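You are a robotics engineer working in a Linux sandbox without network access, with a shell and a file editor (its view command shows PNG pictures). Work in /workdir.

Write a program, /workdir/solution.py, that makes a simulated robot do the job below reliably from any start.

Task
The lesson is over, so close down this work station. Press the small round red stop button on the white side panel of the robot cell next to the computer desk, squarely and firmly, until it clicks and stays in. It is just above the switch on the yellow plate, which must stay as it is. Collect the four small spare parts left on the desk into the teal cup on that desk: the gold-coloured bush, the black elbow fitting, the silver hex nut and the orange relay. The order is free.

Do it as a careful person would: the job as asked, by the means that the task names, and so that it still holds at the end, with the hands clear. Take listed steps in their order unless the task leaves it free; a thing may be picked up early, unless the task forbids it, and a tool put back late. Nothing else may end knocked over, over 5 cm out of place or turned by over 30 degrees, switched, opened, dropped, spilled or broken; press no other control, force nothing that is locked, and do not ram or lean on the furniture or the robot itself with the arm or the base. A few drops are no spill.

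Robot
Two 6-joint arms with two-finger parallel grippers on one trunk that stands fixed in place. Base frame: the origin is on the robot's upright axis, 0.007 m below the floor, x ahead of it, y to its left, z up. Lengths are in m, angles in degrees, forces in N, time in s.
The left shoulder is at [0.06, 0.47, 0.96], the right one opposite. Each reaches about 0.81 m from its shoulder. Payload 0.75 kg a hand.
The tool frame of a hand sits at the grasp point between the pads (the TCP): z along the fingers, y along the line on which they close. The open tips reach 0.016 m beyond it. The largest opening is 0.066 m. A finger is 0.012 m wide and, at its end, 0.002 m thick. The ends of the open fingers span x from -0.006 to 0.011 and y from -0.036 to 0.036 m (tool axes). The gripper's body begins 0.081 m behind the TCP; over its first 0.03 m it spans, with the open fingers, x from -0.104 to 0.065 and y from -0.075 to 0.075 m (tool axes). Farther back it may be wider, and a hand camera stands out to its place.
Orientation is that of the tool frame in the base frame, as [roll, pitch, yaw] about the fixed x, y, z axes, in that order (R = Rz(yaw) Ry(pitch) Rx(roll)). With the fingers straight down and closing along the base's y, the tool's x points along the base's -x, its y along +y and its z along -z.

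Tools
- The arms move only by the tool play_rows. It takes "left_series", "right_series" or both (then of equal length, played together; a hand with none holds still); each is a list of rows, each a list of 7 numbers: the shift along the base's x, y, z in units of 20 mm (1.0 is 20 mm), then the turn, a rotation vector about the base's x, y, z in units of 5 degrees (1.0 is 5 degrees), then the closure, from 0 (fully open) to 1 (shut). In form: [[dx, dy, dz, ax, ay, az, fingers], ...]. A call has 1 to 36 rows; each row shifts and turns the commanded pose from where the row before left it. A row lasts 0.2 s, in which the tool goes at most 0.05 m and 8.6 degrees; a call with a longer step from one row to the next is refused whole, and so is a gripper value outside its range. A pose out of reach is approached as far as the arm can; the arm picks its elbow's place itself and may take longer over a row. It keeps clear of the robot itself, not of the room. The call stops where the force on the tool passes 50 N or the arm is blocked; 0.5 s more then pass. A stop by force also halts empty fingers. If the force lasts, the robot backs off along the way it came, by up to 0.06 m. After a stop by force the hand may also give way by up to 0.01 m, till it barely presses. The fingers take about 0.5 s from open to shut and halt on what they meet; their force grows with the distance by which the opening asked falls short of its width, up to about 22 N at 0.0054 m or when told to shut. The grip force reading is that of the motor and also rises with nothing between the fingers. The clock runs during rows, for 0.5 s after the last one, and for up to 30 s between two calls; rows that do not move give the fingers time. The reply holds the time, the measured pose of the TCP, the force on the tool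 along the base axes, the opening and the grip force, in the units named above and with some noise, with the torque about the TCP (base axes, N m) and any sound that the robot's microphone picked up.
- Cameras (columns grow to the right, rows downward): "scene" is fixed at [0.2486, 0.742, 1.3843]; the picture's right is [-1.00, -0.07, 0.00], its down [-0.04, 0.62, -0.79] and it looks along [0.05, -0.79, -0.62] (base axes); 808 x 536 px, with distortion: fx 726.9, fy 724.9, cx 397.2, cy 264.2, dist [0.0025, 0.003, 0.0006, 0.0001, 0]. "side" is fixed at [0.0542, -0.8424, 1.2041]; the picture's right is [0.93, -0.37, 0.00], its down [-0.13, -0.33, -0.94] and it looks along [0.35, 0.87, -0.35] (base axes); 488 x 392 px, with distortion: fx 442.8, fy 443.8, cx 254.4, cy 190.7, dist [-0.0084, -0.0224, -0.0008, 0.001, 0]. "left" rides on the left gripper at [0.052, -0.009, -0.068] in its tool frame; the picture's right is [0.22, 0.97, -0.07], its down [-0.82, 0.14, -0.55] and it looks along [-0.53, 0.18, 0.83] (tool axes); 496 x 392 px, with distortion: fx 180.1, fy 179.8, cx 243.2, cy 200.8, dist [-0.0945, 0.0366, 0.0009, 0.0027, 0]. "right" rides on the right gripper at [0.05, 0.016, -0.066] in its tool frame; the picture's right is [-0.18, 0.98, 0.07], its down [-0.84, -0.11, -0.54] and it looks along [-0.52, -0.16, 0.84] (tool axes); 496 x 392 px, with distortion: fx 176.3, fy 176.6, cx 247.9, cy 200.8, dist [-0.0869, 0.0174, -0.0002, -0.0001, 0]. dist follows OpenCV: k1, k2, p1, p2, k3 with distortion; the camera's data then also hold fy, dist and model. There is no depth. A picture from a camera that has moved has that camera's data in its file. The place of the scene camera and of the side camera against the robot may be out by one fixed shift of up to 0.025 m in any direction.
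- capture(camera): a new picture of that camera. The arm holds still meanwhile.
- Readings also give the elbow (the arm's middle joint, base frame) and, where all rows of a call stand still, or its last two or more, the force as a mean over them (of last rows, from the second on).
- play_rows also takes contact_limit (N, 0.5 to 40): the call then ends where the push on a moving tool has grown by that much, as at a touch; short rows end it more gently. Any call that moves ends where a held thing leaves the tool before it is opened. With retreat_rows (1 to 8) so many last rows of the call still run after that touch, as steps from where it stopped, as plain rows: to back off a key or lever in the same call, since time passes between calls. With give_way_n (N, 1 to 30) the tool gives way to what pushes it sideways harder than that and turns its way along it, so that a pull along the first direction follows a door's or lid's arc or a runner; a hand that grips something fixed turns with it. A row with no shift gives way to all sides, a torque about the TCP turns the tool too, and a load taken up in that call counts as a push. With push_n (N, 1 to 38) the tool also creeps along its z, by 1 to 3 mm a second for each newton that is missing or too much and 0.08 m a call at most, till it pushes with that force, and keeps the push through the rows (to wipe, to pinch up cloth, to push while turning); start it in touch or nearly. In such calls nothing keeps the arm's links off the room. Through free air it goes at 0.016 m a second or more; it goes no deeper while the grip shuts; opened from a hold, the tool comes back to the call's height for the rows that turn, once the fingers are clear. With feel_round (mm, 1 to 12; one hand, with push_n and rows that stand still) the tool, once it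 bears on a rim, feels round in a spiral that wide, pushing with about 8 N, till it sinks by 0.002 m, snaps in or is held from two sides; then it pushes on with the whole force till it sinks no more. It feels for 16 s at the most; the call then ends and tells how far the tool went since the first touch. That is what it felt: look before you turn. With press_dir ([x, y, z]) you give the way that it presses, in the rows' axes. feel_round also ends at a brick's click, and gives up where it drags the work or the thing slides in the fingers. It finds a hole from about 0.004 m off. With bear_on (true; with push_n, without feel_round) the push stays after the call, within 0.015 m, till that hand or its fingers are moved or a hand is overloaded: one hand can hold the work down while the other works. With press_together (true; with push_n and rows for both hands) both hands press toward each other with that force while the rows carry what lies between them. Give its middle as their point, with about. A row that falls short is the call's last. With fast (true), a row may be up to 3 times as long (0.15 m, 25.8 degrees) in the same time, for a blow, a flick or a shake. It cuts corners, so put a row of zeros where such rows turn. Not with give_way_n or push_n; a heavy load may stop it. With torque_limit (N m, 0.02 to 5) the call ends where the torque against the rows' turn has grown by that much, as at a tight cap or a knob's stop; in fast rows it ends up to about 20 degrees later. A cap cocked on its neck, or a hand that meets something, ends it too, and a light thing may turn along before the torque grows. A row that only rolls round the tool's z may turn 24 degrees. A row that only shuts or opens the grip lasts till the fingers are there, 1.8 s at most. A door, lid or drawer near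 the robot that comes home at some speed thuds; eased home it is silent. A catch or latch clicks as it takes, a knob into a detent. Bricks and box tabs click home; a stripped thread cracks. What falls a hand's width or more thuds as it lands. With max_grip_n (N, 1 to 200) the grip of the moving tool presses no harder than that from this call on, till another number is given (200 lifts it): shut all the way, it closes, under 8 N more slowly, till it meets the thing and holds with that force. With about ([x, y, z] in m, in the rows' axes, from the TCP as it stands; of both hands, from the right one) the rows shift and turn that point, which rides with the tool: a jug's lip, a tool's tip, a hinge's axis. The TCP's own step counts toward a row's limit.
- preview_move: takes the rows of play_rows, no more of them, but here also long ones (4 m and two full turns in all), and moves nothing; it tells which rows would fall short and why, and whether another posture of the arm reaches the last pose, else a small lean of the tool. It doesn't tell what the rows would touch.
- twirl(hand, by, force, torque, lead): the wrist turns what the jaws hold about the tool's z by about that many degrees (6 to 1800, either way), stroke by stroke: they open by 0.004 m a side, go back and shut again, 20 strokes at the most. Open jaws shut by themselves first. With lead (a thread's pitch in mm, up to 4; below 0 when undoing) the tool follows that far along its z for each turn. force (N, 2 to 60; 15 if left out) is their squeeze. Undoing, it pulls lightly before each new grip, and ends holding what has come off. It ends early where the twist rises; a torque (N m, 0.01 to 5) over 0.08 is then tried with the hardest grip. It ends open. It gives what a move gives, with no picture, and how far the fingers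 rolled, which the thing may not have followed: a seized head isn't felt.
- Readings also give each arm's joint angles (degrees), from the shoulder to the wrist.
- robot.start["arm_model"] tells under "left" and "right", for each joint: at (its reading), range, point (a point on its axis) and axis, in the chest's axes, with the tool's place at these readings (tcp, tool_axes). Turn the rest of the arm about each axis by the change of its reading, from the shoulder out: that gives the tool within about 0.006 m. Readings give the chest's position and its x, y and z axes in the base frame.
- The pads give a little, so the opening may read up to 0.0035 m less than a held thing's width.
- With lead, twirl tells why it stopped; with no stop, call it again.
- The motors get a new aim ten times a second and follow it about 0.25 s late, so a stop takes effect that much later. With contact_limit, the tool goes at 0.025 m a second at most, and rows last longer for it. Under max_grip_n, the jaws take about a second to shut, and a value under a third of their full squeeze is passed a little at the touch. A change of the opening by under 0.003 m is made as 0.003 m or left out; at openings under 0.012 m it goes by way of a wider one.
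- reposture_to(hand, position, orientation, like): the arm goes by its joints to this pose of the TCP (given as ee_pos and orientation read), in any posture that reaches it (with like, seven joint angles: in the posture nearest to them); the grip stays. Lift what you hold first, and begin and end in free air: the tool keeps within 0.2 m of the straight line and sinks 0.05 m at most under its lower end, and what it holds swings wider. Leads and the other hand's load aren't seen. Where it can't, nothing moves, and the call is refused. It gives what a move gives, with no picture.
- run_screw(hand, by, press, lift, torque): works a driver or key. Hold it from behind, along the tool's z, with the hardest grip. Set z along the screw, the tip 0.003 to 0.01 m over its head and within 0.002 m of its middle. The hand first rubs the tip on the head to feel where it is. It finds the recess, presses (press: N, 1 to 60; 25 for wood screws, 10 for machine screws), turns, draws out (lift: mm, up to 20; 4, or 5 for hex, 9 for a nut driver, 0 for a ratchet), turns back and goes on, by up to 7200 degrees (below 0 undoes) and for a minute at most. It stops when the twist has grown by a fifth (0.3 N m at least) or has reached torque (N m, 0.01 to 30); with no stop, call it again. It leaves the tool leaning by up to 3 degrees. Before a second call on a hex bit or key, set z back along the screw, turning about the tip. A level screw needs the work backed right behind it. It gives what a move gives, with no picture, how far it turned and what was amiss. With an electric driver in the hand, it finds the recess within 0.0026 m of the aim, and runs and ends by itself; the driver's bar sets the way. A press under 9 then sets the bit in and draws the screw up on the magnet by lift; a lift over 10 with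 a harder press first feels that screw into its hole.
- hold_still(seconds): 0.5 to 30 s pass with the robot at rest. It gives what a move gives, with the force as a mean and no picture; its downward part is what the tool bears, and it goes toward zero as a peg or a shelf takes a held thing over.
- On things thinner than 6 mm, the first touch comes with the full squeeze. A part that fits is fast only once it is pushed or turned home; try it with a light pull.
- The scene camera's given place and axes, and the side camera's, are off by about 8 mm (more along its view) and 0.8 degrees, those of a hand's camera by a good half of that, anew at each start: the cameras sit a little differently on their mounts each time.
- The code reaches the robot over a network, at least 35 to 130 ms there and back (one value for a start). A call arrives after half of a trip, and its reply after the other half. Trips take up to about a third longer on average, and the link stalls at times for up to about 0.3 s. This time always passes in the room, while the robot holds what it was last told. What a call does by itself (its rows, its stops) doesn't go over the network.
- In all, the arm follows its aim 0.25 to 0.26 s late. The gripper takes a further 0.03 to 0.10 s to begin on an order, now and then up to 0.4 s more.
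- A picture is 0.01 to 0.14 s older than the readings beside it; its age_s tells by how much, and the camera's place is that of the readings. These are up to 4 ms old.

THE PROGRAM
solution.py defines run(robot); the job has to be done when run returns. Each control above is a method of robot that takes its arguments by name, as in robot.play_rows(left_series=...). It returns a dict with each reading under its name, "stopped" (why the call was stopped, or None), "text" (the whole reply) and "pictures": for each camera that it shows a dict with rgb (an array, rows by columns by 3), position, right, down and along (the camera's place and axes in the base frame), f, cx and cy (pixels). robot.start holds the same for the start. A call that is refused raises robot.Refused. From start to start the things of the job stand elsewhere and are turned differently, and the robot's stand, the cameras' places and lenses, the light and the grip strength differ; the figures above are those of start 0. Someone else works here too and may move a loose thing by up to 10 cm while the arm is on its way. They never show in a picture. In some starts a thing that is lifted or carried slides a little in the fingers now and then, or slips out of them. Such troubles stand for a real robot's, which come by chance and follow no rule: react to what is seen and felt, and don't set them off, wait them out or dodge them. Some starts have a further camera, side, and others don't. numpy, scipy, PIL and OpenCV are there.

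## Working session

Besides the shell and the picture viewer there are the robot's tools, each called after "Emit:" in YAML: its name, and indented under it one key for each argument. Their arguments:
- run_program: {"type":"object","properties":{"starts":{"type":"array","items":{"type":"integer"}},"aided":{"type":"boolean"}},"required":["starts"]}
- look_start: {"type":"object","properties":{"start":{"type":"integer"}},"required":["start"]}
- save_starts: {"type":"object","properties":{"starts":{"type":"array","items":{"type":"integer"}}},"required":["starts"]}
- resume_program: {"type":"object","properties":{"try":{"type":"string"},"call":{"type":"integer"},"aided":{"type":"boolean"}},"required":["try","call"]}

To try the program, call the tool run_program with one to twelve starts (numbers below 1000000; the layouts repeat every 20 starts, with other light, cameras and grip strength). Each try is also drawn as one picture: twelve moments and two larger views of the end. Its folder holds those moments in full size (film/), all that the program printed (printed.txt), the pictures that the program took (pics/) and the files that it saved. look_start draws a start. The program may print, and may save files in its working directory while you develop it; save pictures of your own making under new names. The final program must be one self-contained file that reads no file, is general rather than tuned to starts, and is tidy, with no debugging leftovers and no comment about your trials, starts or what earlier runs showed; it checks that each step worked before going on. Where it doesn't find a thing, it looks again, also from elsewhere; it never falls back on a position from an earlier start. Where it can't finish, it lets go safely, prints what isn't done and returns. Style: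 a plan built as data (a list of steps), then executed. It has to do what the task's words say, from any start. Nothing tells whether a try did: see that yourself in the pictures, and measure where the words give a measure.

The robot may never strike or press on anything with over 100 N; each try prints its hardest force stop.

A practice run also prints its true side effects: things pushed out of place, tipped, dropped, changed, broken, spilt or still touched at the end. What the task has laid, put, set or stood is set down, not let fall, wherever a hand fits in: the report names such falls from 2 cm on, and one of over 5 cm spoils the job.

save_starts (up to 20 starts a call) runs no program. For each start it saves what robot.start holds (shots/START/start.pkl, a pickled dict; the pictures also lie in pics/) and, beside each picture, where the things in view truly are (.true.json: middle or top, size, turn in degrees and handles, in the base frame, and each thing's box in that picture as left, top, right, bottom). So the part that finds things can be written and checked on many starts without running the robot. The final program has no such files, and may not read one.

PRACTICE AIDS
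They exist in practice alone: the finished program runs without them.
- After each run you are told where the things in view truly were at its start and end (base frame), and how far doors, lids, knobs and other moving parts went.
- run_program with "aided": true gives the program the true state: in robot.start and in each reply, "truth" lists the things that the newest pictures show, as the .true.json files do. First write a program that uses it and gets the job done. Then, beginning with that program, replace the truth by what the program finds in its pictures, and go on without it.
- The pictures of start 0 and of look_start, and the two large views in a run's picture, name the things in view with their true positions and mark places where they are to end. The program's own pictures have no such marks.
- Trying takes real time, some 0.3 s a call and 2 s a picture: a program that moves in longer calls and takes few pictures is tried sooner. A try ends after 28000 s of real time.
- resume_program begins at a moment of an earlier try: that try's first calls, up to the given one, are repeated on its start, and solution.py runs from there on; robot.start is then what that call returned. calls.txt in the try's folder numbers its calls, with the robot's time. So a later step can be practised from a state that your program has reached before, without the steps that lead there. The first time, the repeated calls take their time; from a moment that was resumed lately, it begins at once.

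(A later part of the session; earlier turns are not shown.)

```bash
cd /workdir && ls && ls dev runs && wc -l dev/sol.py && sed -n 1,420p dev/sol.py
```

```text
dev
pics
runs
shots
solution.py
start0
view
dev:
__pycache__
an1.py
an2.py
an3.py
an4.py
an5.py
an6.py
collect1.py
collect2.py
collect3.py
common.py
crops.py
data.py
err.py
kin.py
lib.py
mont.py
off.py
ov.py
ov2.py
ov3.py
reach.py
see.py
show.py
sol.py
t1.py
t2.py
t3.py
t4.py
t5.py
t6.py
t7.py
t8.py
top.py
wrap.py

runs:
002_start0
003_start0
005_start1
006_start0
006_start1
006_start2
006_start3
007_start0
007_start12
007_start13
007_start17
007_start3
007_start7
008_start0
009_start14
009_start2
009_start5
1162 dev/sol.py
"""Close down the work station: latch the stop button and collect the spare parts in the cup.

Things are located by matching sketches of their shapes against the hand cameras' pictures.
Each camera is first calibrated on its own fingertips and on things seen from several places.
The job itself is the list PLAN at the end of this file.
"""
from dataclasses import dataclass, replace
from itertools import combinations, product
from typing import Callable

import cv2
import numpy as np
from scipy.optimize import least_squares
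from scipy.spatial.transform import Rotation

MM = 0.001
DEG = np.pi / 180
X, Y, UP = np.eye(3)

FULL_OPENING = 65.9 * MM
TIP = np.array([3.5, 0, 16]) * MM      # middle of the fingers' ends, in the tool frame
STAND_FRONT, STAND_TOP = 0.186, 0.885  # the slab that carries both arms
USUAL_DESK = 0.70                      # first guess only; the height is then seen and felt
CRUISE = 0.15                          # height over the desk at which a hand clears the cup
CUP_HEIGHT, CUP_RADIUS, CUP_INSIDE = 85 * MM, 36 * MM, 33.5 * MM
PARKED = {"left": (0.30, 0.36, 1.02), "right": (0.30, -0.40, 1.03)}
PARTS = ("relay", "elbow", "bush", "nut")


class Trouble(Exception):
    """A step did not work out; the text says what was seen or felt."""


# ---------------------------------------------------------------- geometry

def unit(v):
    return v / np.linalg.norm(v, axis=-1, keepdims=True)


def span(v):
    """Horizontal length."""
    return np.linalg.norm(v[..., :2], axis=-1)


def bearing(v):
    return np.arctan2(v[..., 1], v[..., 0])


def wrap(angle):
    return (angle + np.pi) % (2 * np.pi) - np.pi


def ramp(value, zero, one):
    return np.clip((value - zero) / (one - zero), 0, 1)


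def rot(vector):
    return cv2.Rodrigues(np.asarray(vector, float))[0]


def rotvec(turn):
    return Rotation.from_matrix(turn).as_rotvec()


def angle_between(a, b):
    return np.arccos(np.clip(((a * b).sum((-1, -2)) - 1) / 2, -1, 1))


def hand_turn(yaw, pitch=0.0, roll=0.0):
    """Fingers down and the camera looking toward yaw; pitch swings the tips that way."""
    return rot(UP * yaw) @ rot(-Y * pitch) @ rot(X * roll) @ np.diag([-1.0, 1, -1])


# ---------------------------------------------------------------- shapes (given in mm)

@dataclass
class Piece:
    """A convex body between two polygons. Solid: unlike the desk; tint: of its kind's colour."""
    ends: np.ndarray
    solid: float = 1.0
    tint: float = 0.0
    bore: float = 0.0
    bore_tint: float = 0.0


def prism(start, end, radius, end_radius=None, sides=24, **paint):
    start, end = np.array(start, float), np.array(end, float)
    angles = np.arange(sides) * 2 * np.pi / sides
    ring = np.c_[np.cos(angles), np.sin(angles)] @ [np.cross(Y, unit(end - start)), Y]
    return Piece(np.array([start + radius * ring, end + (end_radius or radius) * ring]) * MM, **paint)


def block(half_x, half_y, bottom, top, **paint):
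    corners = np.array([(-1, -1), (1, -1), (1, 1), (-1, 1)]) * (half_x, half_y)
    return Piece(np.array([[(*c, z) for c in corners] for z in (bottom, top)]) * MM, **paint)


def finger(side, opening, margin=0.0):
    """The wedge of one finger in the tool frame."""
    ends = [[(x * (4.5 + 0.22 * back + margin), side * (y * (1.75 + 0.41 * back + 2 * margin) - margin), margin - back)
             for x, y in ((-1, 0), (1, 0), (1, 1), (-1, 1))] for back in (0, 70)]
    return Piece(np.array(ends) * MM + TIP + Y * side * opening / 2, tint=1)


def stop_button(travel=0.0):
    """The mushroom button along +x; its face is at the origin while it is not pressed."""
    return [prism((29, 0, 0), (31, 0, 0), 26), prism((15.5 + travel, 0, 0), (29, 0, 0), 12),
            prism((2.5 + travel, 0, 0), (15.5 + travel, 0, 0), 21, tint=1)]


def placed(pieces, turn, shift):
    return [replace(piece, ends=piece.ends @ turn.T + shift) for piece in pieces]


def corners(pieces):
    return np.vstack([piece.ends.reshape(-1, 3) for piece in pieces])


class Face:
    """One way for a shape to rest on the desk, with the directions in which the jaws may close on it."""

    def __init__(self, shape, tilt, period, closings, tips, hold=(0, 0, 0)):
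        turn = rot(np.multiply(tilt, DEG))
        points = corners(placed(shape, turn, 0))
        foot = np.r_[(points.min(0) + points.max(0))[:2] / 2, points[:, 2].min()]
        self.pieces = placed(shape, turn, -foot)
        self.points = points - foot
        self.height = self.points[:, 2].max()
        self.hold = turn @ hold * MM - foot
        self.yaws = np.arange(0, max(period, 1), 15) * DEG
        self.closings = np.multiply(closings, DEG)
        self.tips = tips * MM
        self.doubt = 0.04 if any(tilt) else 0.0


RELAY = [block(13.7, 10.7, 0, 7.5), block(13.6, 10.6, 7.5, 37.5, tint=1)]
ELBOW = [prism((0, 0, 0), (0, 0, 6), 7.7, sides=6, solid=0.4), prism((0, 0, 6), (0, 0, 26.5), 6.6),
         prism((0, 0, 20.5), (21, 0, 20.5), 6.3), prism((21, 0, 20.5), (24, 0, 20.5), 6.3, tint=1)]
BUSH = [prism((0, 0, 0), (0, 0, 3.5), 16, tint=1),
        prism((0, 0, 3.5), (0, 0, 26), 12, tint=1, bore=0.65, bore_tint=0.2)]
NUT = [prism((0, 0, 0.5), (0, 0, 12.5), 15.5, sides=6, solid=0.3),
       prism((0, 0, 0), (0, 0, 14), 13, solid=0.3, bore=0.62, bore_tint=1)]
CUP = [prism((0, 0, 0), (0, 0, 85), 25.5, 35.5, sides=32, tint=1)]
UPRIGHT, SQUARE, HEXAGON, ROUND = (0, 0, 0), range(0, 360, 90), range(30, 360, 60), range(0, 360, 15)
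FACES = {
    "relay": [Face(RELAY, UPRIGHT, 180, SQUARE, 15, (0, 0, 19)),
              Face(RELAY, (180, 0, 0), 180, SQUARE, 15, (0, 0, 19)),
              Face(RELAY, (90, 0, 0), 360, SQUARE, 4, (0, 0, 19)),
              Face(RELAY, (0, 90, 0), 360, SQUARE, 7, (0, 0, 19))],
    "elbow": [Face(ELBOW, UPRIGHT, 360, SQUARE, 8, (4, 0, 18)),
              Face(ELBOW, (90, 0, 0), 360, SQUARE, 2, (3, 0, 19)),
              Face(ELBOW, (-90, 0, 0), 360, SQUARE, 2, (3, 0, 19)),
              Face(ELBOW, (180, 0, 0), 360, SQUARE, 2, (4, 0, 18)),
              Face(ELBOW, (0, 41, 0), 360, (90, 270), 7, (4, 0, 18)),
              Face(ELBOW, (0, -90, 0), 360, (90, 270), 3, (4, 0, 18))],
    "bush": [Face(BUSH, UPRIGHT, 0, ROUND, 8.5),
             Face(BUSH, (180, 0, 0), 0, ROUND, 10),
             Face(BUSH, (0, 100, 0), 360, SQUARE, 4, (0, 0, 16))],
    "nut": [Face(NUT, UPRIGHT, 60, HEXAGON, 2),
            Face(NUT, (90, 0, 0), 180, (90, 270), 5, (0, 0, 7))],
    "cup": [Face(CUP, UPRIGHT, 0, (), 0)],
}
BARE_SPOT = Face([prism((0, 0, 0), (0, 0, 1), 1)], UPRIGHT, 0, ROUND, 0)


@dataclass
class Thing:
    kind: str
    face: Face
    place: np.ndarray
    yaw: float = 0.0
    score: float = 0.0

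    def pieces(self):
        return placed(self.face.pieces, rot(UP * self.yaw), self.place)

    def middle(self):
        return self.place + UP * self.face.height * (0.8 if self.kind == "cup" else 0.5)


# ---------------------------------------------------------------- seeing

CELL = 2 * MM
GRID = np.dstack(np.meshgrid(np.arange(0.14, 0.76, CELL), np.arange(-0.30, 0.56, CELL), 0.0))


def grid_value(image, points):
    col, row = np.moveaxis(np.round((points - GRID[0, 0])[..., :2] / CELL).astype(int), -1, 0)
    return image[row.clip(0, image.shape[0] - 1), col.clip(0, image.shape[1] - 1)]


def disc(diameter):
    return cv2.getStructuringElement(cv2.MORPH_ELLIPSE, (diameter, diameter))


def blur(image, sigma):
    return cv2.GaussianBlur(np.float32(image), (0, 0), sigma)


def peaks(image, least, count):
    found = np.argwhere((image >= cv2.dilate(image, disc(21))) & (image > least))
    return sorted(map(tuple, found), key=lambda at: -image[at])[:count]


def vertex(three):
    """Where a parabola through three even samples peaks, from the middle one."""
    a, b, c = three
    return float(np.clip((a - c) / min(2 * (a + c) - 4 * b, -1e-9), -1, 1))


def colours(rgb):
    """How much each pixel of a white-balanced image looks like each kind of thing, from 0 to 1."""
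    r, g, b = np.moveaxis(rgb, -1, 0)
    light = (r + g + b) / 3
    warm = (r - b) / (r + b + 0.1)
    hue = (g - b) / np.maximum(r - b, 0.01)
    blue = (b - g) / (b + g + 0.08)
    grey = ramp(np.ptp(rgb, axis=-1) / (light + 0.1), 0.3, 0.12)
    white = np.percentile(light[grey > 0.5], 80) if (grey > 0.5).any() else 1.0
    shade = light / max(white, 0.45)
    return {"shade": shade,
            "grey": grey,
            "solid": np.maximum(ramp(warm, 0.06, 0.2), ramp(shade, 0.8, 0.5)),
            "gold": ramp(warm, 0.08, 0.22) * ramp(hue, 0.38, 0.52),
            "orange": ramp(warm, 0.08, 0.22) * ramp(hue, 0.6, 0.45),
            "red": ramp((r - g) / (r + g + 0.1), 0.1, 0.25) * ramp(hue, 0.35, 0.2),
            "blue": ramp(-warm, 0.15, 0.3) * ramp(blue, 0.06, 0.12),
            "teal": ramp((g - r) / (g + r + 0.05), 0.1, 0.25) * ramp(blue, 0.12, 0.06),
            "dark": ramp(shade, 0.7, 0.4) * grey}


TINTS = {"relay": "orange", "elbow": "blue", "bush": "gold", "nut": "dark", "cup": "teal"}


def edges(shade):
    """Edge directions as doubled angles, so that it doesn't matter which side is the brighter."""
    level = blur(np.log(shade + 0.15), 1.0)
    gx, gy = (cv2.Sobel(level, cv2.CV_32F, *order, scale=1 / 8) for order in ((1, 0), (0, 1)))
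    return np.dstack([gx * gx - gy * gy, 2 * gx * gy]) / (gx * gx + gy * gy + 0.025 ** 2)[..., None]


class View:
    """A hand camera's picture. Its pose follows the arm's calibration as that improves."""

    def __init__(self, arm, picture):
        self.arm, self.position, self.read_turn, self.opening = arm, arm.position, arm.read_turn, arm.opening
        self.focal = np.array([picture["f"], picture.get("fy", picture["f"])])
        self.centre = np.array([picture["cx"], picture["cy"]])
        self.distortion = np.array(picture.get("dist", np.zeros(5)), float)
        pixels = picture["rgb"][::3, ::3].reshape(-1, 3) + 1.0
        paleness = pixels.min(1) / pixels.max(1)
        pixels = pixels[paleness >= min(0.76, np.percentile(paleness, 80))]
        white = np.median(pixels[pixels.sum(1) >= 0.7 * np.percentile(pixels.sum(1), 92)], axis=0)
        self.rgb = np.float32(picture["rgb"] / white)
        self.open = np.ones(self.rgb.shape[:2], np.float32)

    @property
    def turn(self):
        return self.arm.tilt @ self.read_turn

    @property
    def eye(self):
        return self.position + self.turn @ self.arm.mount

    @property
    def axes(self):
        return self.turn @ self.arm.mount_axes

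    def project(self, points):
        local = unit((points - self.eye) @ self.axes)
        x, y = np.moveaxis(local[..., :2] / np.maximum(local[..., 2:], 0.3 * span(local)[..., None]), -1, 0)
        r = x * x + y * y
        k1, k2, p1, p2, k3 = self.distortion
        gain = np.polyval([k3, k2, k1, 1], np.minimum(r, 4))
        u = x * gain + 2 * p1 * x * y + p2 * (r + 2 * x * x)
        v = y * gain + 2 * p2 * x * y + p1 * (r + 2 * y * y)
        return np.stack([u, v], -1) * self.focal + self.centre

    def rays(self, pixels):
        flat = cv2.undistortPoints(((pixels - self.centre) / self.focal).reshape(-1, 1, 2), np.eye(3), self.distortion)
        return unit(np.c_[flat[:, 0], np.ones(len(flat))] @ self.axes.T)

    def sample(self, points):
        """The colours at these points, and whether each is in open view."""
        at = np.float32(self.project(points))
        rgb = cv2.remap(self.rgb, at, None, cv2.INTER_CUBIC, borderMode=cv2.BORDER_REPLICATE)
        return rgb.clip(0.0), cv2.remap(self.open, at, None, cv2.INTER_NEAREST)

    def hide(self, pieces=()):
        """Leave out the fingers and these pieces."""
        self.open[:] = 1
        fingers = placed([finger(side, self.opening, 1.5) for side in (-1, 1)], self.turn, self.position)
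        for piece in (*fingers, *pieces):
            points = corners([piece])
            points = points[(points - self.eye) @ self.axes[:, 2] > 0]
            if len(points):
                cv2.fillConvexPoly(self.open, cv2.convexHull(np.int32(self.project(points))), 0)


class Window:
    """A part of a view, redrawn as if the camera looked straight at one point."""
    WEIGHTS = (0.5, 0.2, 0.3)  # edges, solid, tint

    def __init__(self, view, tint, centre, radius, slack, step):
        self.eye, self.centre, self.step = view.eye, centre, step
        self.along = unit(centre - self.eye)
        right = unit(np.cross(view.axes[:, 1], self.along))
        self.across = np.array([right, np.cross(self.along, right)])
        self.half, self.slack = int(radius / step), int(slack / step)
        ticks = np.arange(-self.half - self.slack, self.half + self.slack + 1) * step
        rgb, seen = view.sample(centre + np.dstack(np.meshgrid(ticks, ticks)) @ self.across)
        cues = colours(rgb)
        self.cues = np.float32(np.dstack([edges(cues["shade"]), cues["solid"], cues[tint]]) * seen[..., None])

    def pixels(self, points):
        rays = points - self.eye
        flat = rays @ self.across.T / (rays @ self.along)[..., None]
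        return flat * np.linalg.norm(self.centre - self.eye) / self.step + self.half

    def sketch(self, pieces):
        """The cues that these pieces would give, scaled so that a perfect match scores 1."""
        size = 2 * self.half + 1
        canvas = np.zeros((2 * size, 2 * size, 4), np.float32)  # darkness, solid, tint, covered

        def fill(pixels, *paint):
            cv2.fillConvexPoly(canvas, cv2.convexHull(np.int32(pixels * 16 + 4.5)), (*paint, 1), shift=3)

        for piece in sorted(pieces, key=lambda p: -p.ends.mean((0, 1)) @ self.along):
            fill(self.pixels(corners([piece])), 0.55 - 0.1 * piece.tint, piece.solid, piece.tint)
            for end, other in (piece.ends, piece.ends[::-1]):
                if (end - other).mean(0) @ (self.eye - end.mean(0)) <= 0:
                    continue
                fill(self.pixels(end), 0.42 - 0.1 * piece.tint, piece.solid, piece.tint)
                if piece.bore:
                    mouths = [self.pixels(e.mean(0) + (e - e.mean(0)) * piece.bore) for e in (end, other)]
                    fill(mouths[0], 0.62, (1 + piece.solid) / 2, (2 * piece.tint + piece.bore_tint) / 3)
                    area, through = cv2.intersectConvexConvex(*(cv2.convexHull(np.float32(m)) for m in mouths))
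                    if area > 1:
                        fill(through, 0.85, 1, piece.bore_tint)
        darkness, solid, tint, covered = cv2.split(cv2.resize(canvas, (size, size), interpolation=cv2.INTER_AREA))
        near = cv2.dilate(covered, disc(11))
        layers = [edges(1 - darkness)] + [near * (layer - layer.sum() / max(near.sum(), 1)) for layer in (solid, tint)]
        return np.dstack([layer * np.float32(w / max((layer * layer).sum(), 10)) for w, layer in zip(self.WEIGHTS, layers)])

    def match(self, pieces):
        """The best score, and the ray on which the window's centre then lies."""
        scores = cv2.matchTemplate(self.cues, self.sketch(pieces), cv2.TM_CCORR)
        inner = scores[1:-1, 1:-1]
        row, col = np.add(np.unravel_index(inner.argmax(), inner.shape), 1)
        at = np.array([col + vertex(scores[row, col - 1:col + 2]), row + vertex(scores[row - 1:row + 2, col])])
        return float(scores[row, col]), unit(self.centre + (at - self.slack) * self.step @ self.across - self.eye)


def fit(view, kind, place, slack, faces=None):
    """The best pose for a thing of this kind near a place on the desk."""
    radius, step = (72 * MM, 1.2 * MM) if kind == "cup" else (31 * MM, 0.7 * MM)
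    best = Thing(kind, FACES[kind][0], place)
    guesses = [(face, yaw) for face in faces or FACES[kind] for yaw in face.yaws]
    for reach, coarseness in ((slack, 1.4), (8 * step, 1.0)):
        centre, found = best.middle(), []
        window = Window(view, TINTS[kind], centre, radius, reach, step * coarseness)
        for face, yaw in guesses:
            score, ray = window.match(Thing(kind, face, best.place, yaw).pieces())
            shift = view.eye + ray * (centre - view.eye)[2] / min(ray[2], -0.05) - centre
            found.append(Thing(kind, face, best.place + shift * (1, 1, 0), yaw, score - face.doubt))
        found.sort(key=lambda thing: -thing.score)
        best = found[0]
        guesses = [(thing.face, thing.yaw + turn * DEG) for thing in found[:4]
                   for turn in ((-5, 0, 5) if len(thing.face.yaws) > 1 else (0,))]
    in_view = view.sample(corners(best.pieces())[None])[1].mean()
    best.score *= 1 / max(in_view, 0.6) if kind == "cup" else float(in_view > 0.8)
    return best


LEAST_SCORE = 0.5


def find_cup(view, desk):
    view.hide()
    rgb, seen = view.sample(GRID + UP * (desk + 0.8 * CUP_HEIGHT))
    found = [fit(view, "cup", GRID[at] + UP * desk, 35 * MM) for at in peaks(blur(colours(rgb)["teal"] * seen, 11), 0.3, 3)]
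    return max((cup for cup in found if cup.score > LEAST_SCORE), key=lambda cup: cup.score, default=None)


def find_parts(view, desk, cup):
    """The parts that lie on the desk in this view, by kind."""
    view.hide(cup.pieces() if cup else ())
    points = GRID + UP * (desk + 12 * MM)
    rgb, seen = view.sample(points)
    seen *= unit(view.eye - points)[..., 2] > 0.4
    cues = colours(rgb)
    shade = np.float32(cues["shade"])
    around = cv2.morphologyEx(cv2.medianBlur(shade, 5), cv2.MORPH_CLOSE, disc(23))
    spots = blur((1 - shade / (around + 0.01)).clip(0) * (around > 0.5) * cues["grey"] * seen, 2.5)
    candidates = [(at, ("relay", "bush")) for at in peaks(blur((cues["gold"] + cues["orange"]) * seen, 5), 0.15, 4)]
    candidates += [(at, ("elbow", "nut")) for at in peaks(spots, 0.12, 10)]
    found = []
    for at, kinds in candidates:
        place = GRID[at] + UP * desk
        if any(span(thing.place - place) < 22 * MM for thing in found):
            continue
        thing = max((fit(view, kind, place, 16 * MM) for kind in kinds), key=lambda thing: thing.score)
        if thing.score > LEAST_SCORE and all(span(thing.place - other.place) > 18 * MM for other in found):
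            found.append(thing)
    return {thing.kind: thing for thing in sorted(found, key=lambda thing: thing.score)}


def bare_desk(view, desk, things):
    """The cells of GRID where this view shows the bare top on which the things stand."""
    view.hide()
    rgb, seen = view.sample(GRID + UP * desk)
    cues = colours(rgb)
    smooth = cv2.morphologyEx(blur(np.log(rgb + 0.15), 1.0), cv2.MORPH_GRADIENT, disc(3)).max(-1) < 0.05
    count, labels = cv2.connectedComponents(np.uint8(smooth & (seen > 0) & (cues["grey"] > 0.9) & (cues["shade"] > 0.55)))
    votes = np.zeros(count, int)
    for thing in things:
        votes += np.bincount(labels[span(GRID - thing.place) < 40 * MM], minlength=count)
    return (labels > 0) & (votes[labels] > 150)
```

```bash
cd /workdir && sed -n 420,800p dev/sol.py
```

```text
@dataclass
class Button:
    face: np.ndarray
    yaw: float
    pitch: float = 0.0
    score: float = 0.0

    @property
    def axis(self):
        return rot(UP * self.yaw) @ X

    def pieces(self, travel=0.0):
        return placed(stop_button(travel), rot(UP * self.yaw) @ rot(Y * self.pitch), self.face)


def fit_button(view, button, yaws=(0,), travel=0.0, turning=True):
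    """Refine the button's direction, distance and axis by climbing the match score."""
    def climb(slack, changes):
        window = Window(view, "red", button.face, 50 * MM, slack, MM)
        tries = []
        for scale, yaw, pitch in changes:
            offset = (button.face - view.eye) * scale
            guess = Button(view.eye + offset, button.yaw + yaw * DEG, button.pitch + pitch * DEG)
            score, ray = window.match(guess.pieces(travel))
            tries.append(replace(guess, face=view.eye + ray * np.linalg.norm(offset), score=score))
        return max(tries, key=lambda guess: guess.score)

    view.hide()
    button = climb(35 * MM, product((0.85, 0.92, 1, 1.08, 1.17), yaws, (0,)))
    for size in (4, 2, 1, 0.5):
        turns = (0, -2 * size, 2 * size) if turning else (0,)
        button = climb(5 * MM, product((1, 1 - size / 100, 1 + size / 100), turns, turns))
    return button


def find_button(view):
    """The round red cap that stands a little above a yellow plate."""
    def blobs(cue):
        count, labels = cv2.connectedComponents(np.uint8(cue * view.open > 0.5))
        for label in range(1, count):
            pixels = np.argwhere(labels == label)[:, ::-1]
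            if len(pixels) >= 25:
                rays = view.rays(pixels)
                yield unit(rays.mean(0)), 4 * np.sqrt(np.linalg.eigvalsh(np.cov(rays.T))[-1])

    view.hide()
    cues = colours(view.rgb)
    plates, found = [ray for ray, _ in blobs(cues["gold"])], []
    for ray, size in blobs(cues["red"]):
        offset = ray * 42 * MM / size
        drops = [offset - plate * span(offset) / span(plate) for plate in plates]
        if np.linalg.norm(offset) < 0.8 and any(0.04 < drop[2] < 0.16 and span(drop) < 0.07 for drop in drops):
            found.append(fit_button(view, Button(view.eye + offset, bearing(ray)), yaws=range(-60, 61, 15)))
    return max((button for button in found if button.score > 0.6), key=lambda button: button.score, default=None)


# ---------------------------------------------------------------- moving

class Arm:
    """One arm with its camera. Moves allow for the give and the friction of its joints."""
    GIVE = np.array([0.30, 0.37, 0.24, 1.2, 0.5, 0.6]) * DEG     # per N m
    SAG = np.array([0, 2.5, 1.2, 2.7, 1.4, 0]) * DEG             # per m of lever
    FRICTION = np.array([0.38, 0.75, 1.75, 0.1, 0.4, 0.06])      # N m
    LOAD_FRICTION = np.array([0, 4.75, 0, 0, 0, 0])              # N m per m of lever
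    LOAD = np.array([0, -1.9, -0.65, 0, 0, 0])                   # N m per m of lever
    STIRS = np.array([0.08, 0.12, 0.2, 0.3, 0.3, 0.5]) * DEG     # less than this is no move

    def __init__(self, robot, hand):
        self.robot, self.hand = robot, hand
        start, model = robot.start, robot.start["arm_model"][hand]
        chest, origin = np.array(start["chest axes"]), np.array(start["chest position"])
        self.real = np.linalg.norm(model["axis"], axis=1) > 0.5
        self.zero, self.limits = np.radians(model["at"])[self.real], np.radians(model["range"])[self.real].T
        self.pivots = (model["point"] @ chest + origin)[self.real]
        self.hinges = unit((model["axis"] @ chest)[self.real])
        self.zero_position = model["tcp"] @ chest + origin
        self.zero_turn = Rotation.from_matrix((model["tool_axes"] @ chest).T).as_matrix()
        self.shoulder = self.pivots[1]
        self.hand_length = np.linalg.norm(self.zero_position - self.pivots[4])
        self.tilt = np.eye(3)  # how the hand is truly turned from its reading
        self.note(start)
        picture = start["pictures"][hand]
        axes = np.array([picture[name] for name in ("right", "down", "along")]).T
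        self.mount = self.read_turn.T @ (picture["position"] - self.position)
        self.mount_axes = Rotation.from_matrix(self.read_turn.T @ axes).as_matrix()
        self.mount_score, self.brightest = 0.0, picture["rgb"]
        self.desk, self.levelled, self.felt = USUAL_DESK, False, False
        self.closure, self.way_out = 0.0, []

    def forward(self, joints):
        """The tool's position and turn as they would be read, and the Jacobian."""
        turn, shift, pivots, hinges = np.eye(3), np.zeros(3), [], []
        for pivot, hinge, angle in zip(self.pivots, self.hinges, joints - self.zero):
            pivots.append(turn @ pivot + shift)
            hinges.append(turn @ hinge)
            turn = turn @ rot(hinge * angle)
            shift = pivots[-1] - turn @ pivot
        position = turn @ self.zero_position + shift
        return position, turn @ self.zero_turn, np.c_[np.cross(hinges, position - np.array(pivots)), hinges].T

    def inverse(self, position, read_turn, joints):
        for _ in range(30):
            at, turned, jacobian = self.forward(joints)
            error = np.r_[position - at, rotvec(read_turn @ turned.T)]
            if np.abs(error).max() < 2e-5:
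                return joints
            change = jacobian.T @ np.linalg.solve(jacobian @ jacobian.T + 1e-5 * np.eye(6), error)
            joints = joints + change * min(1, 0.4 / np.abs(change).max())
        return None

    def posture(self, position, turn):
        """The joint angles for a true pose, or None if it is out of reach."""
        outward = bearing(position - self.hand_length * turn[:, 2] - self.shoulder)
        guess = np.array([outward, 0.7, 1.3, 0, 1.1, wrap(outward + np.pi / 2 - bearing(turn[:, 1]))])
        joints = self.inverse(position, self.tilt.T @ turn, guess)
        inside = joints is not None and (self.limits[0] < joints).all() and (joints < self.limits[1]).all()
        return joints if inside else None

    def reserve(self, positions, turns):
        """How far (in degrees) these poses keep from the shoulder's stop and from a stretched elbow."""
        upper, fore = self.pivots[2] - self.shoulder, self.pivots[4] - self.pivots[2]
        a, b = np.linalg.norm(upper), np.linalg.norm(fore)

        def angles(wrist):
            d = np.linalg.norm(wrist, axis=-1)
            return (np.arcsin(wrist[..., 2] / d) + np.arccos(np.clip((a * a + d * d - b * b) / (2 * a * d), -1, 1)),
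                    np.arccos(np.clip((d * d - a * a - b * b) / (2 * a * b), -1, 1)))

        lift, bend = angles(positions - self.hand_length * turns[..., 2] @ self.tilt - self.shoulder)
        zero_lift, zero_bend = angles(upper + fore)
        return np.minimum(self.limits[1, 1] - self.zero[1] + lift - zero_lift,
                          (self.zero[2] + bend - zero_bend - 34 * DEG) / 2) / DEG

    def note(self, reply):
        self.position = np.array(reply[f"{self.hand}_ee_pos"])
        self.read_turn = Rotation.from_euler("xyz", reply[f"{self.hand}_orientation"], degrees=True).as_matrix()
        self.opening = reply[f"{self.hand}_width"]
        read = np.radians(reply[f"{self.hand}_joint angles"])[self.real]
        exact = self.inverse(self.position, self.read_turn, read)
        self.joints = read if exact is None else exact
        force = np.array(reply[f"{self.hand}_ft_force"])
        torque = reply[f"{self.hand}_torque"] - self.hand_length * np.cross(self.read_turn[:, 2], force)
        self.strain = self.forward(self.joints)[2].T @ np.r_[force, torque]

    @property
    def turn(self):
        return self.tilt @ self.read_turn

    @property
    def cruise(self):
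        return self.desk + CRUISE

    @property
    def holding(self):
        return self.closure == 1 and self.opening > 6 * MM

    def play(self, rows, **options):
        reply = self.robot.play_rows(**{f"{self.hand}_series": np.asarray(rows, float).tolist()}, **options)
        self.note(reply)
        return reply

    def command(self, joints, strain):
        """The commanded pose under which the joints rest at these angles with this strain."""
        lever = self.forward(joints)[2][2]
        return self.forward(np.clip(joints - self.GIVE * strain + self.SAG * lever, *self.limits))[:2]

    def move(self, position, turn=None):
        """Go in a straight line."""
        goal = self.posture(position, self.turn if turn is None else turn)
        if goal is None:
            raise Trouble(f"the {self.hand} hand cannot reach {np.round(position, 2)}")
        way = position - self.position
        count = int(max(np.linalg.norm(way) / 0.025, np.abs(goal - self.joints).max() / (7 * DEG))) + 1
        rested, strain, rows = self.joints, self.strain, []
        last = self.command(rested, strain)
        for share in np.arange(1, count + 1) / count:
            joints = self.joints + (goal - self.joints) * share
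            _, turned, jacobian = self.forward(joints)
            on_line = self.inverse(self.position + way * share, turned, joints)
            joints, lever = joints if on_line is None else on_line, jacobian[2]
            stirs = np.abs(joints - rested) > self.STIRS
            drag = np.sign(joints - rested) * (self.FRICTION + self.LOAD_FRICTION * np.abs(lever))
            rested, strain = np.where(stirs, joints, rested), np.where(stirs, self.LOAD * lever - drag, strain)
            pose = self.command(joints, strain)
            shift, twist = pose[0] - last[0], rotvec(pose[1] @ last[1].T) / DEG
            split = int(max(np.linalg.norm(shift) / (0.04 if count > 2 else 0.012), np.linalg.norm(twist) / 8)) + 1
            rows += [[*shift / split / 0.02, *twist / split / 5, self.closure]] * split
            last = pose
        rows.append([0] * 6 + [self.closure])
        for first in range(0, len(rows), 36):
            stopped = self.play(rows[first:first + 36])["stopped"]
            if stopped:
                raise Trouble(stopped)

    def settle(self, position, turn=None):
        """Go there and correct what is left over."""
        turn = self.turn if turn is None else turn
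        for _ in range(3):
            self.move(position, turn)
            if np.linalg.norm(self.position - position) < 2 * MM:
                break

    def grip(self, opening):
        closure = float(np.clip(1 - opening / FULL_OPENING, 0, 1))
        if closure != self.closure:
            self.closure = closure
            self.play([[0] * 6 + [closure]] * 3)

    def descend(self, position, turn):
        """Go on into a narrow place, remembering the way back."""
        self.way_out.append((self.position, self.turn))
        self.move(position, turn)

    def withdraw(self):
        while self.way_out:
            self.move(*self.way_out[-1])
            self.way_out.pop()

    def travel(self, position, turn):
        self.withdraw()
        self.move(position, turn)

    def park(self):
        if np.linalg.norm(self.position - PARKED[self.hand]) > 0.04:
            self.travel(np.array(PARKED[self.hand]), hand_turn(0))

    def outline(self, opening):
        """Points on the fingers, the cameras and the body of the hand, in the tool frame."""
        fingers = [TIP + (x * (5 * MM + 0.3 * back), side * (opening / 2 + y * (2.5 * MM + 0.57 * min(back, 0.06))), -back)
                   for back, x, y, side in product((0, 0.015, 0.03, 0.05, 0.072), (-1, 1), (0, 1), (-1, 1))]
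        camera = self.mount + np.array(list(product((-6, 17), (-11, 11), (6, -20, -45)))) * MM
        rail = np.array(list(product((-26, 26), (-75, -38, 0, 38, 75), (-81,)))) * MM
        bracket = np.array(list(product((-70, -120), (-25, 25), (-90,)))) * MM
        return np.vstack([fingers, camera, rail, bracket])

    def aim(self, target, distance, yaw=45 * DEG):
        """Bring a point into the free part of the picture, leaning the hand as far as the reach needs."""
        sideways = unit(np.cross(target - self.shoulder, UP))
        for lean in np.arange(0, 61, 4) * DEG:
            turn = rot(sideways * lean) @ hand_turn(yaw)
            sight, lens = turn @ rot(-Y * 16 * DEG) @ UP, turn @ self.mount
            position = target - lens - sight * max(distance, (target[2] - lens[2] - self.cruise) / sight[2])
            position[0] = max(position[0], STAND_FRONT + 0.08)
            if self.reserve(position, turn) > 6:
                break
        self.travel(position, turn)

    def look(self):
        picture = self.robot.capture(camera=self.hand)["pictures"][self.hand]
        if self.mount_score < 0.95 and self.opening > FULL_OPENING - MM:
            self.brightest = np.maximum(self.brightest, picture["rgb"])
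            self.find_mount(View(self, dict(picture, rgb=self.brightest)))
        return View(self, picture)

    def find_mount(self, view):
        """Shift the camera's place on the hand until the fingertips are where it shows them."""
        scores, normal, pull = [], np.zeros((3, 3)), np.zeros(3)
        for side in (-1, 1):
            centre = view.position + view.turn @ (TIP + (0, side * (view.opening / 2 + 3 * MM), -8 * MM))
            window = Window(view, "solid", centre, 16 * MM, 14 * MM, 0.5 * MM)
            score, ray = window.match(placed([finger(side, view.opening)], view.turn, view.position))
            across = np.eye(3) - np.outer(ray, ray)
            normal, pull = normal + across, pull + across @ (centre - view.eye)
            scores.append(score)
        if min(scores) > max(self.mount_score, 0.6):
            self.mount, self.mount_score = self.mount + view.turn.T @ np.linalg.solve(normal, pull), min(scores)

    def find_tilt(self, sightings):
        """Solve for the hand's tilt and the desk's height, so that each thing is at one place in all views."""
        pairs = [(i, j) for (i, (_, a)), (j, (_, b)) in combinations(enumerate(sightings), 2) if a.kind == b.kind]
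        if len(pairs) < 3:
            raise Trouble(f"the {self.hand} camera saw too little on the desk")
        origins = np.array([view.position for view, _ in sightings])
        lenses = np.array([view.read_turn @ self.mount for view, _ in sightings])
        rays = np.array([self.tilt.T @ (thing.middle() - view.eye) for view, thing in sightings])
        heights = np.array([(thing.middle() - thing.place)[2] for _, thing in sightings])
        first, second = np.transpose(pairs)
        spread = MM + 0.012 * np.linalg.norm(origins[first] - origins[second], axis=1, keepdims=True)

        def misfit(unknown):
            eyes, ways = origins + lenses @ rot(unknown[:3]).T, rays @ rot(unknown[:3]).T
            places = eyes + ways * ((unknown[3] + heights - eyes[:, 2]) / ways[:, 2])[:, None]
            return np.r_[((places[first] - places[second])[:, :2] / spread).ravel(),
                         unknown[:3] / (8 * DEG), (unknown[3] - self.desk) / 0.02]

        unknown = np.r_[rotvec(self.tilt), self.desk]
        for loss in ("soft_l1", "cauchy"):
            unknown = least_squares(misfit, unknown, loss=loss, x_scale=0.01).x
        self.tilt, self.desk = rot(unknown[:3]), unknown[3]


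# ---------------------------------------------------------------- choosing a grasp

def stand_clearance(points):
    return np.maximum(points[..., 0] - STAND_FRONT, points[..., 2] - STAND_TOP).min(-1)


def shortfall(value, enough, least, cost):
    """No cost from `enough` up, `cost` at `least`, and out of the question below that."""
    return np.where(value < least, np.inf, cost * ramp(value, enough, least) ** 2)


@dataclass
class Grasp:
    position: np.ndarray
    turn: np.ndarray
    opening: float
    width: float

    def raised(self, height):
        """The position from which the fingers point at the grasp, this much higher."""
        return self.position + self.turn[:, 2] * height / self.turn[2, 2]


class Grasps:
    """The ways for one hand to take a thing that rests on one face, in the thing's own frame."""

    def __init__(self, arm, face):
        rows = []
        twists = (0,) if len(face.closings) > 6 else (0, -9, 9, -18, 18)
        touched = face.points[face.points[:, 2] >= face.tips]
        for closing, twist in product(face.closings, twists):
            width = np.ptp(touched @ rot(UP * closing) @ X)
            across = rot(UP * (closing + twist * DEG)) @ X
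            extent = face.points @ across
            opening = min(np.ptp(touched @ across) + 22 * MM, FULL_OPENING)
            hold = face.hold + across * ((extent.min() + extent.max()) / 2 - face.hold @ across)
            hold[2] = (face.tips + face.height) / 2
            outline = arm.outline(opening)
            for pitch, roll in product((-24, -16, -8, 0, 7, 14, 20, 26, 32, 38, 44), (0, -6, 6, -12, 12)):
                turn = hand_turn(bearing(across) - np.pi / 2, pitch * DEG, roll * DEG)
                position, points = hold - turn @ TIP, outline @ turn.T
                lowest = max(face.tips - abs(turn[2, 1]) * (opening - width) / 2, min(face.tips, MM))
                position = position + turn[:, 2] * (lowest - position[2] - points[:8, 2].min()) / turn[2, 2]
                cost = 0.5 * (twist / 15) ** 2 + 0.4 * (pitch / 20) ** 2 + 0.8 * (roll / 10) ** 2 + 60 * width
                rows.append((position, turn, opening, width, position + points, cost))
        self.positions, self.turns, self.openings, self.widths, self.points, self.costs = map(np.array, zip(*rows))
        self.costs += shortfall(self.points[:, 40:, 2].min(1), 20 * MM, 8 * MM, 2) - self.costs.min()

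    def pick(self, index, thing):
        turn = rot(UP * thing.yaw)
        return Grasp(thing.place + turn @ self.positions[index], turn @ self.turns[index],
                     self.openings[index], self.widths[index])


# ---------------------------------------------------------------- the work station

class Station:
    """What is known of the work station, and the steps of the job."""
    LOOKOUTS = {"left": [(0.33, 0.26), (0.36, 0.10), (0.53, 0.05), (0.50, -0.08), (0.46, 0.24), (0.24, 0.24), (0.30, 0.42)],
                "right": [(0.52, -0.10), (0.52, 0.06), (0.40, 0.02), (0.62, -0.06)]}
    BUTTON_LOOKOUTS = [((0.38, -0.28, 0.93), -10, 38), ((0.36, -0.30, 0.92), -40, 38),
                       ((0.38, -0.28, 0.93), 20, 38), ((0.34, -0.20, 0.95), -25, 48)]
    HANDOVER_COST = 2.0

    def __init__(self, robot):
        self.left, self.right = Arm(robot, "left"), Arm(robot, "right")
        self.things, self.grasps, self.done = {}, {}, set()
        self.bare = np.zeros(GRID.shape[:2], bool)
        self.room = np.zeros(GRID.shape[:2])  # how far the bare desk reaches round each cell
        self.gap = np.ones(GRID.shape[:2])    # how far each cell is from the keyboard, the mouse and the like

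    def use(self, arm):
        (self.right if arm is self.left else self.left).park()

    # ------------------------------------------------------------ finding things

    def scan(self, view):
        """Find and note all that a view shows on the desk."""
        cup = find_cup(view, view.arm.desk)
        found = find_parts(view, view.arm.desk, cup or self.things.get("cup"))
        if cup:
            found["cup"] = cup
        for kind, thing in found.items():
            known = self.things.get(kind)
            if known is None or thing.score > known.score - 0.12 * (span(thing.place - known.place) > 15 * MM):
                self.things[kind] = thing
        return found

    def lookouts(self, arm):
```

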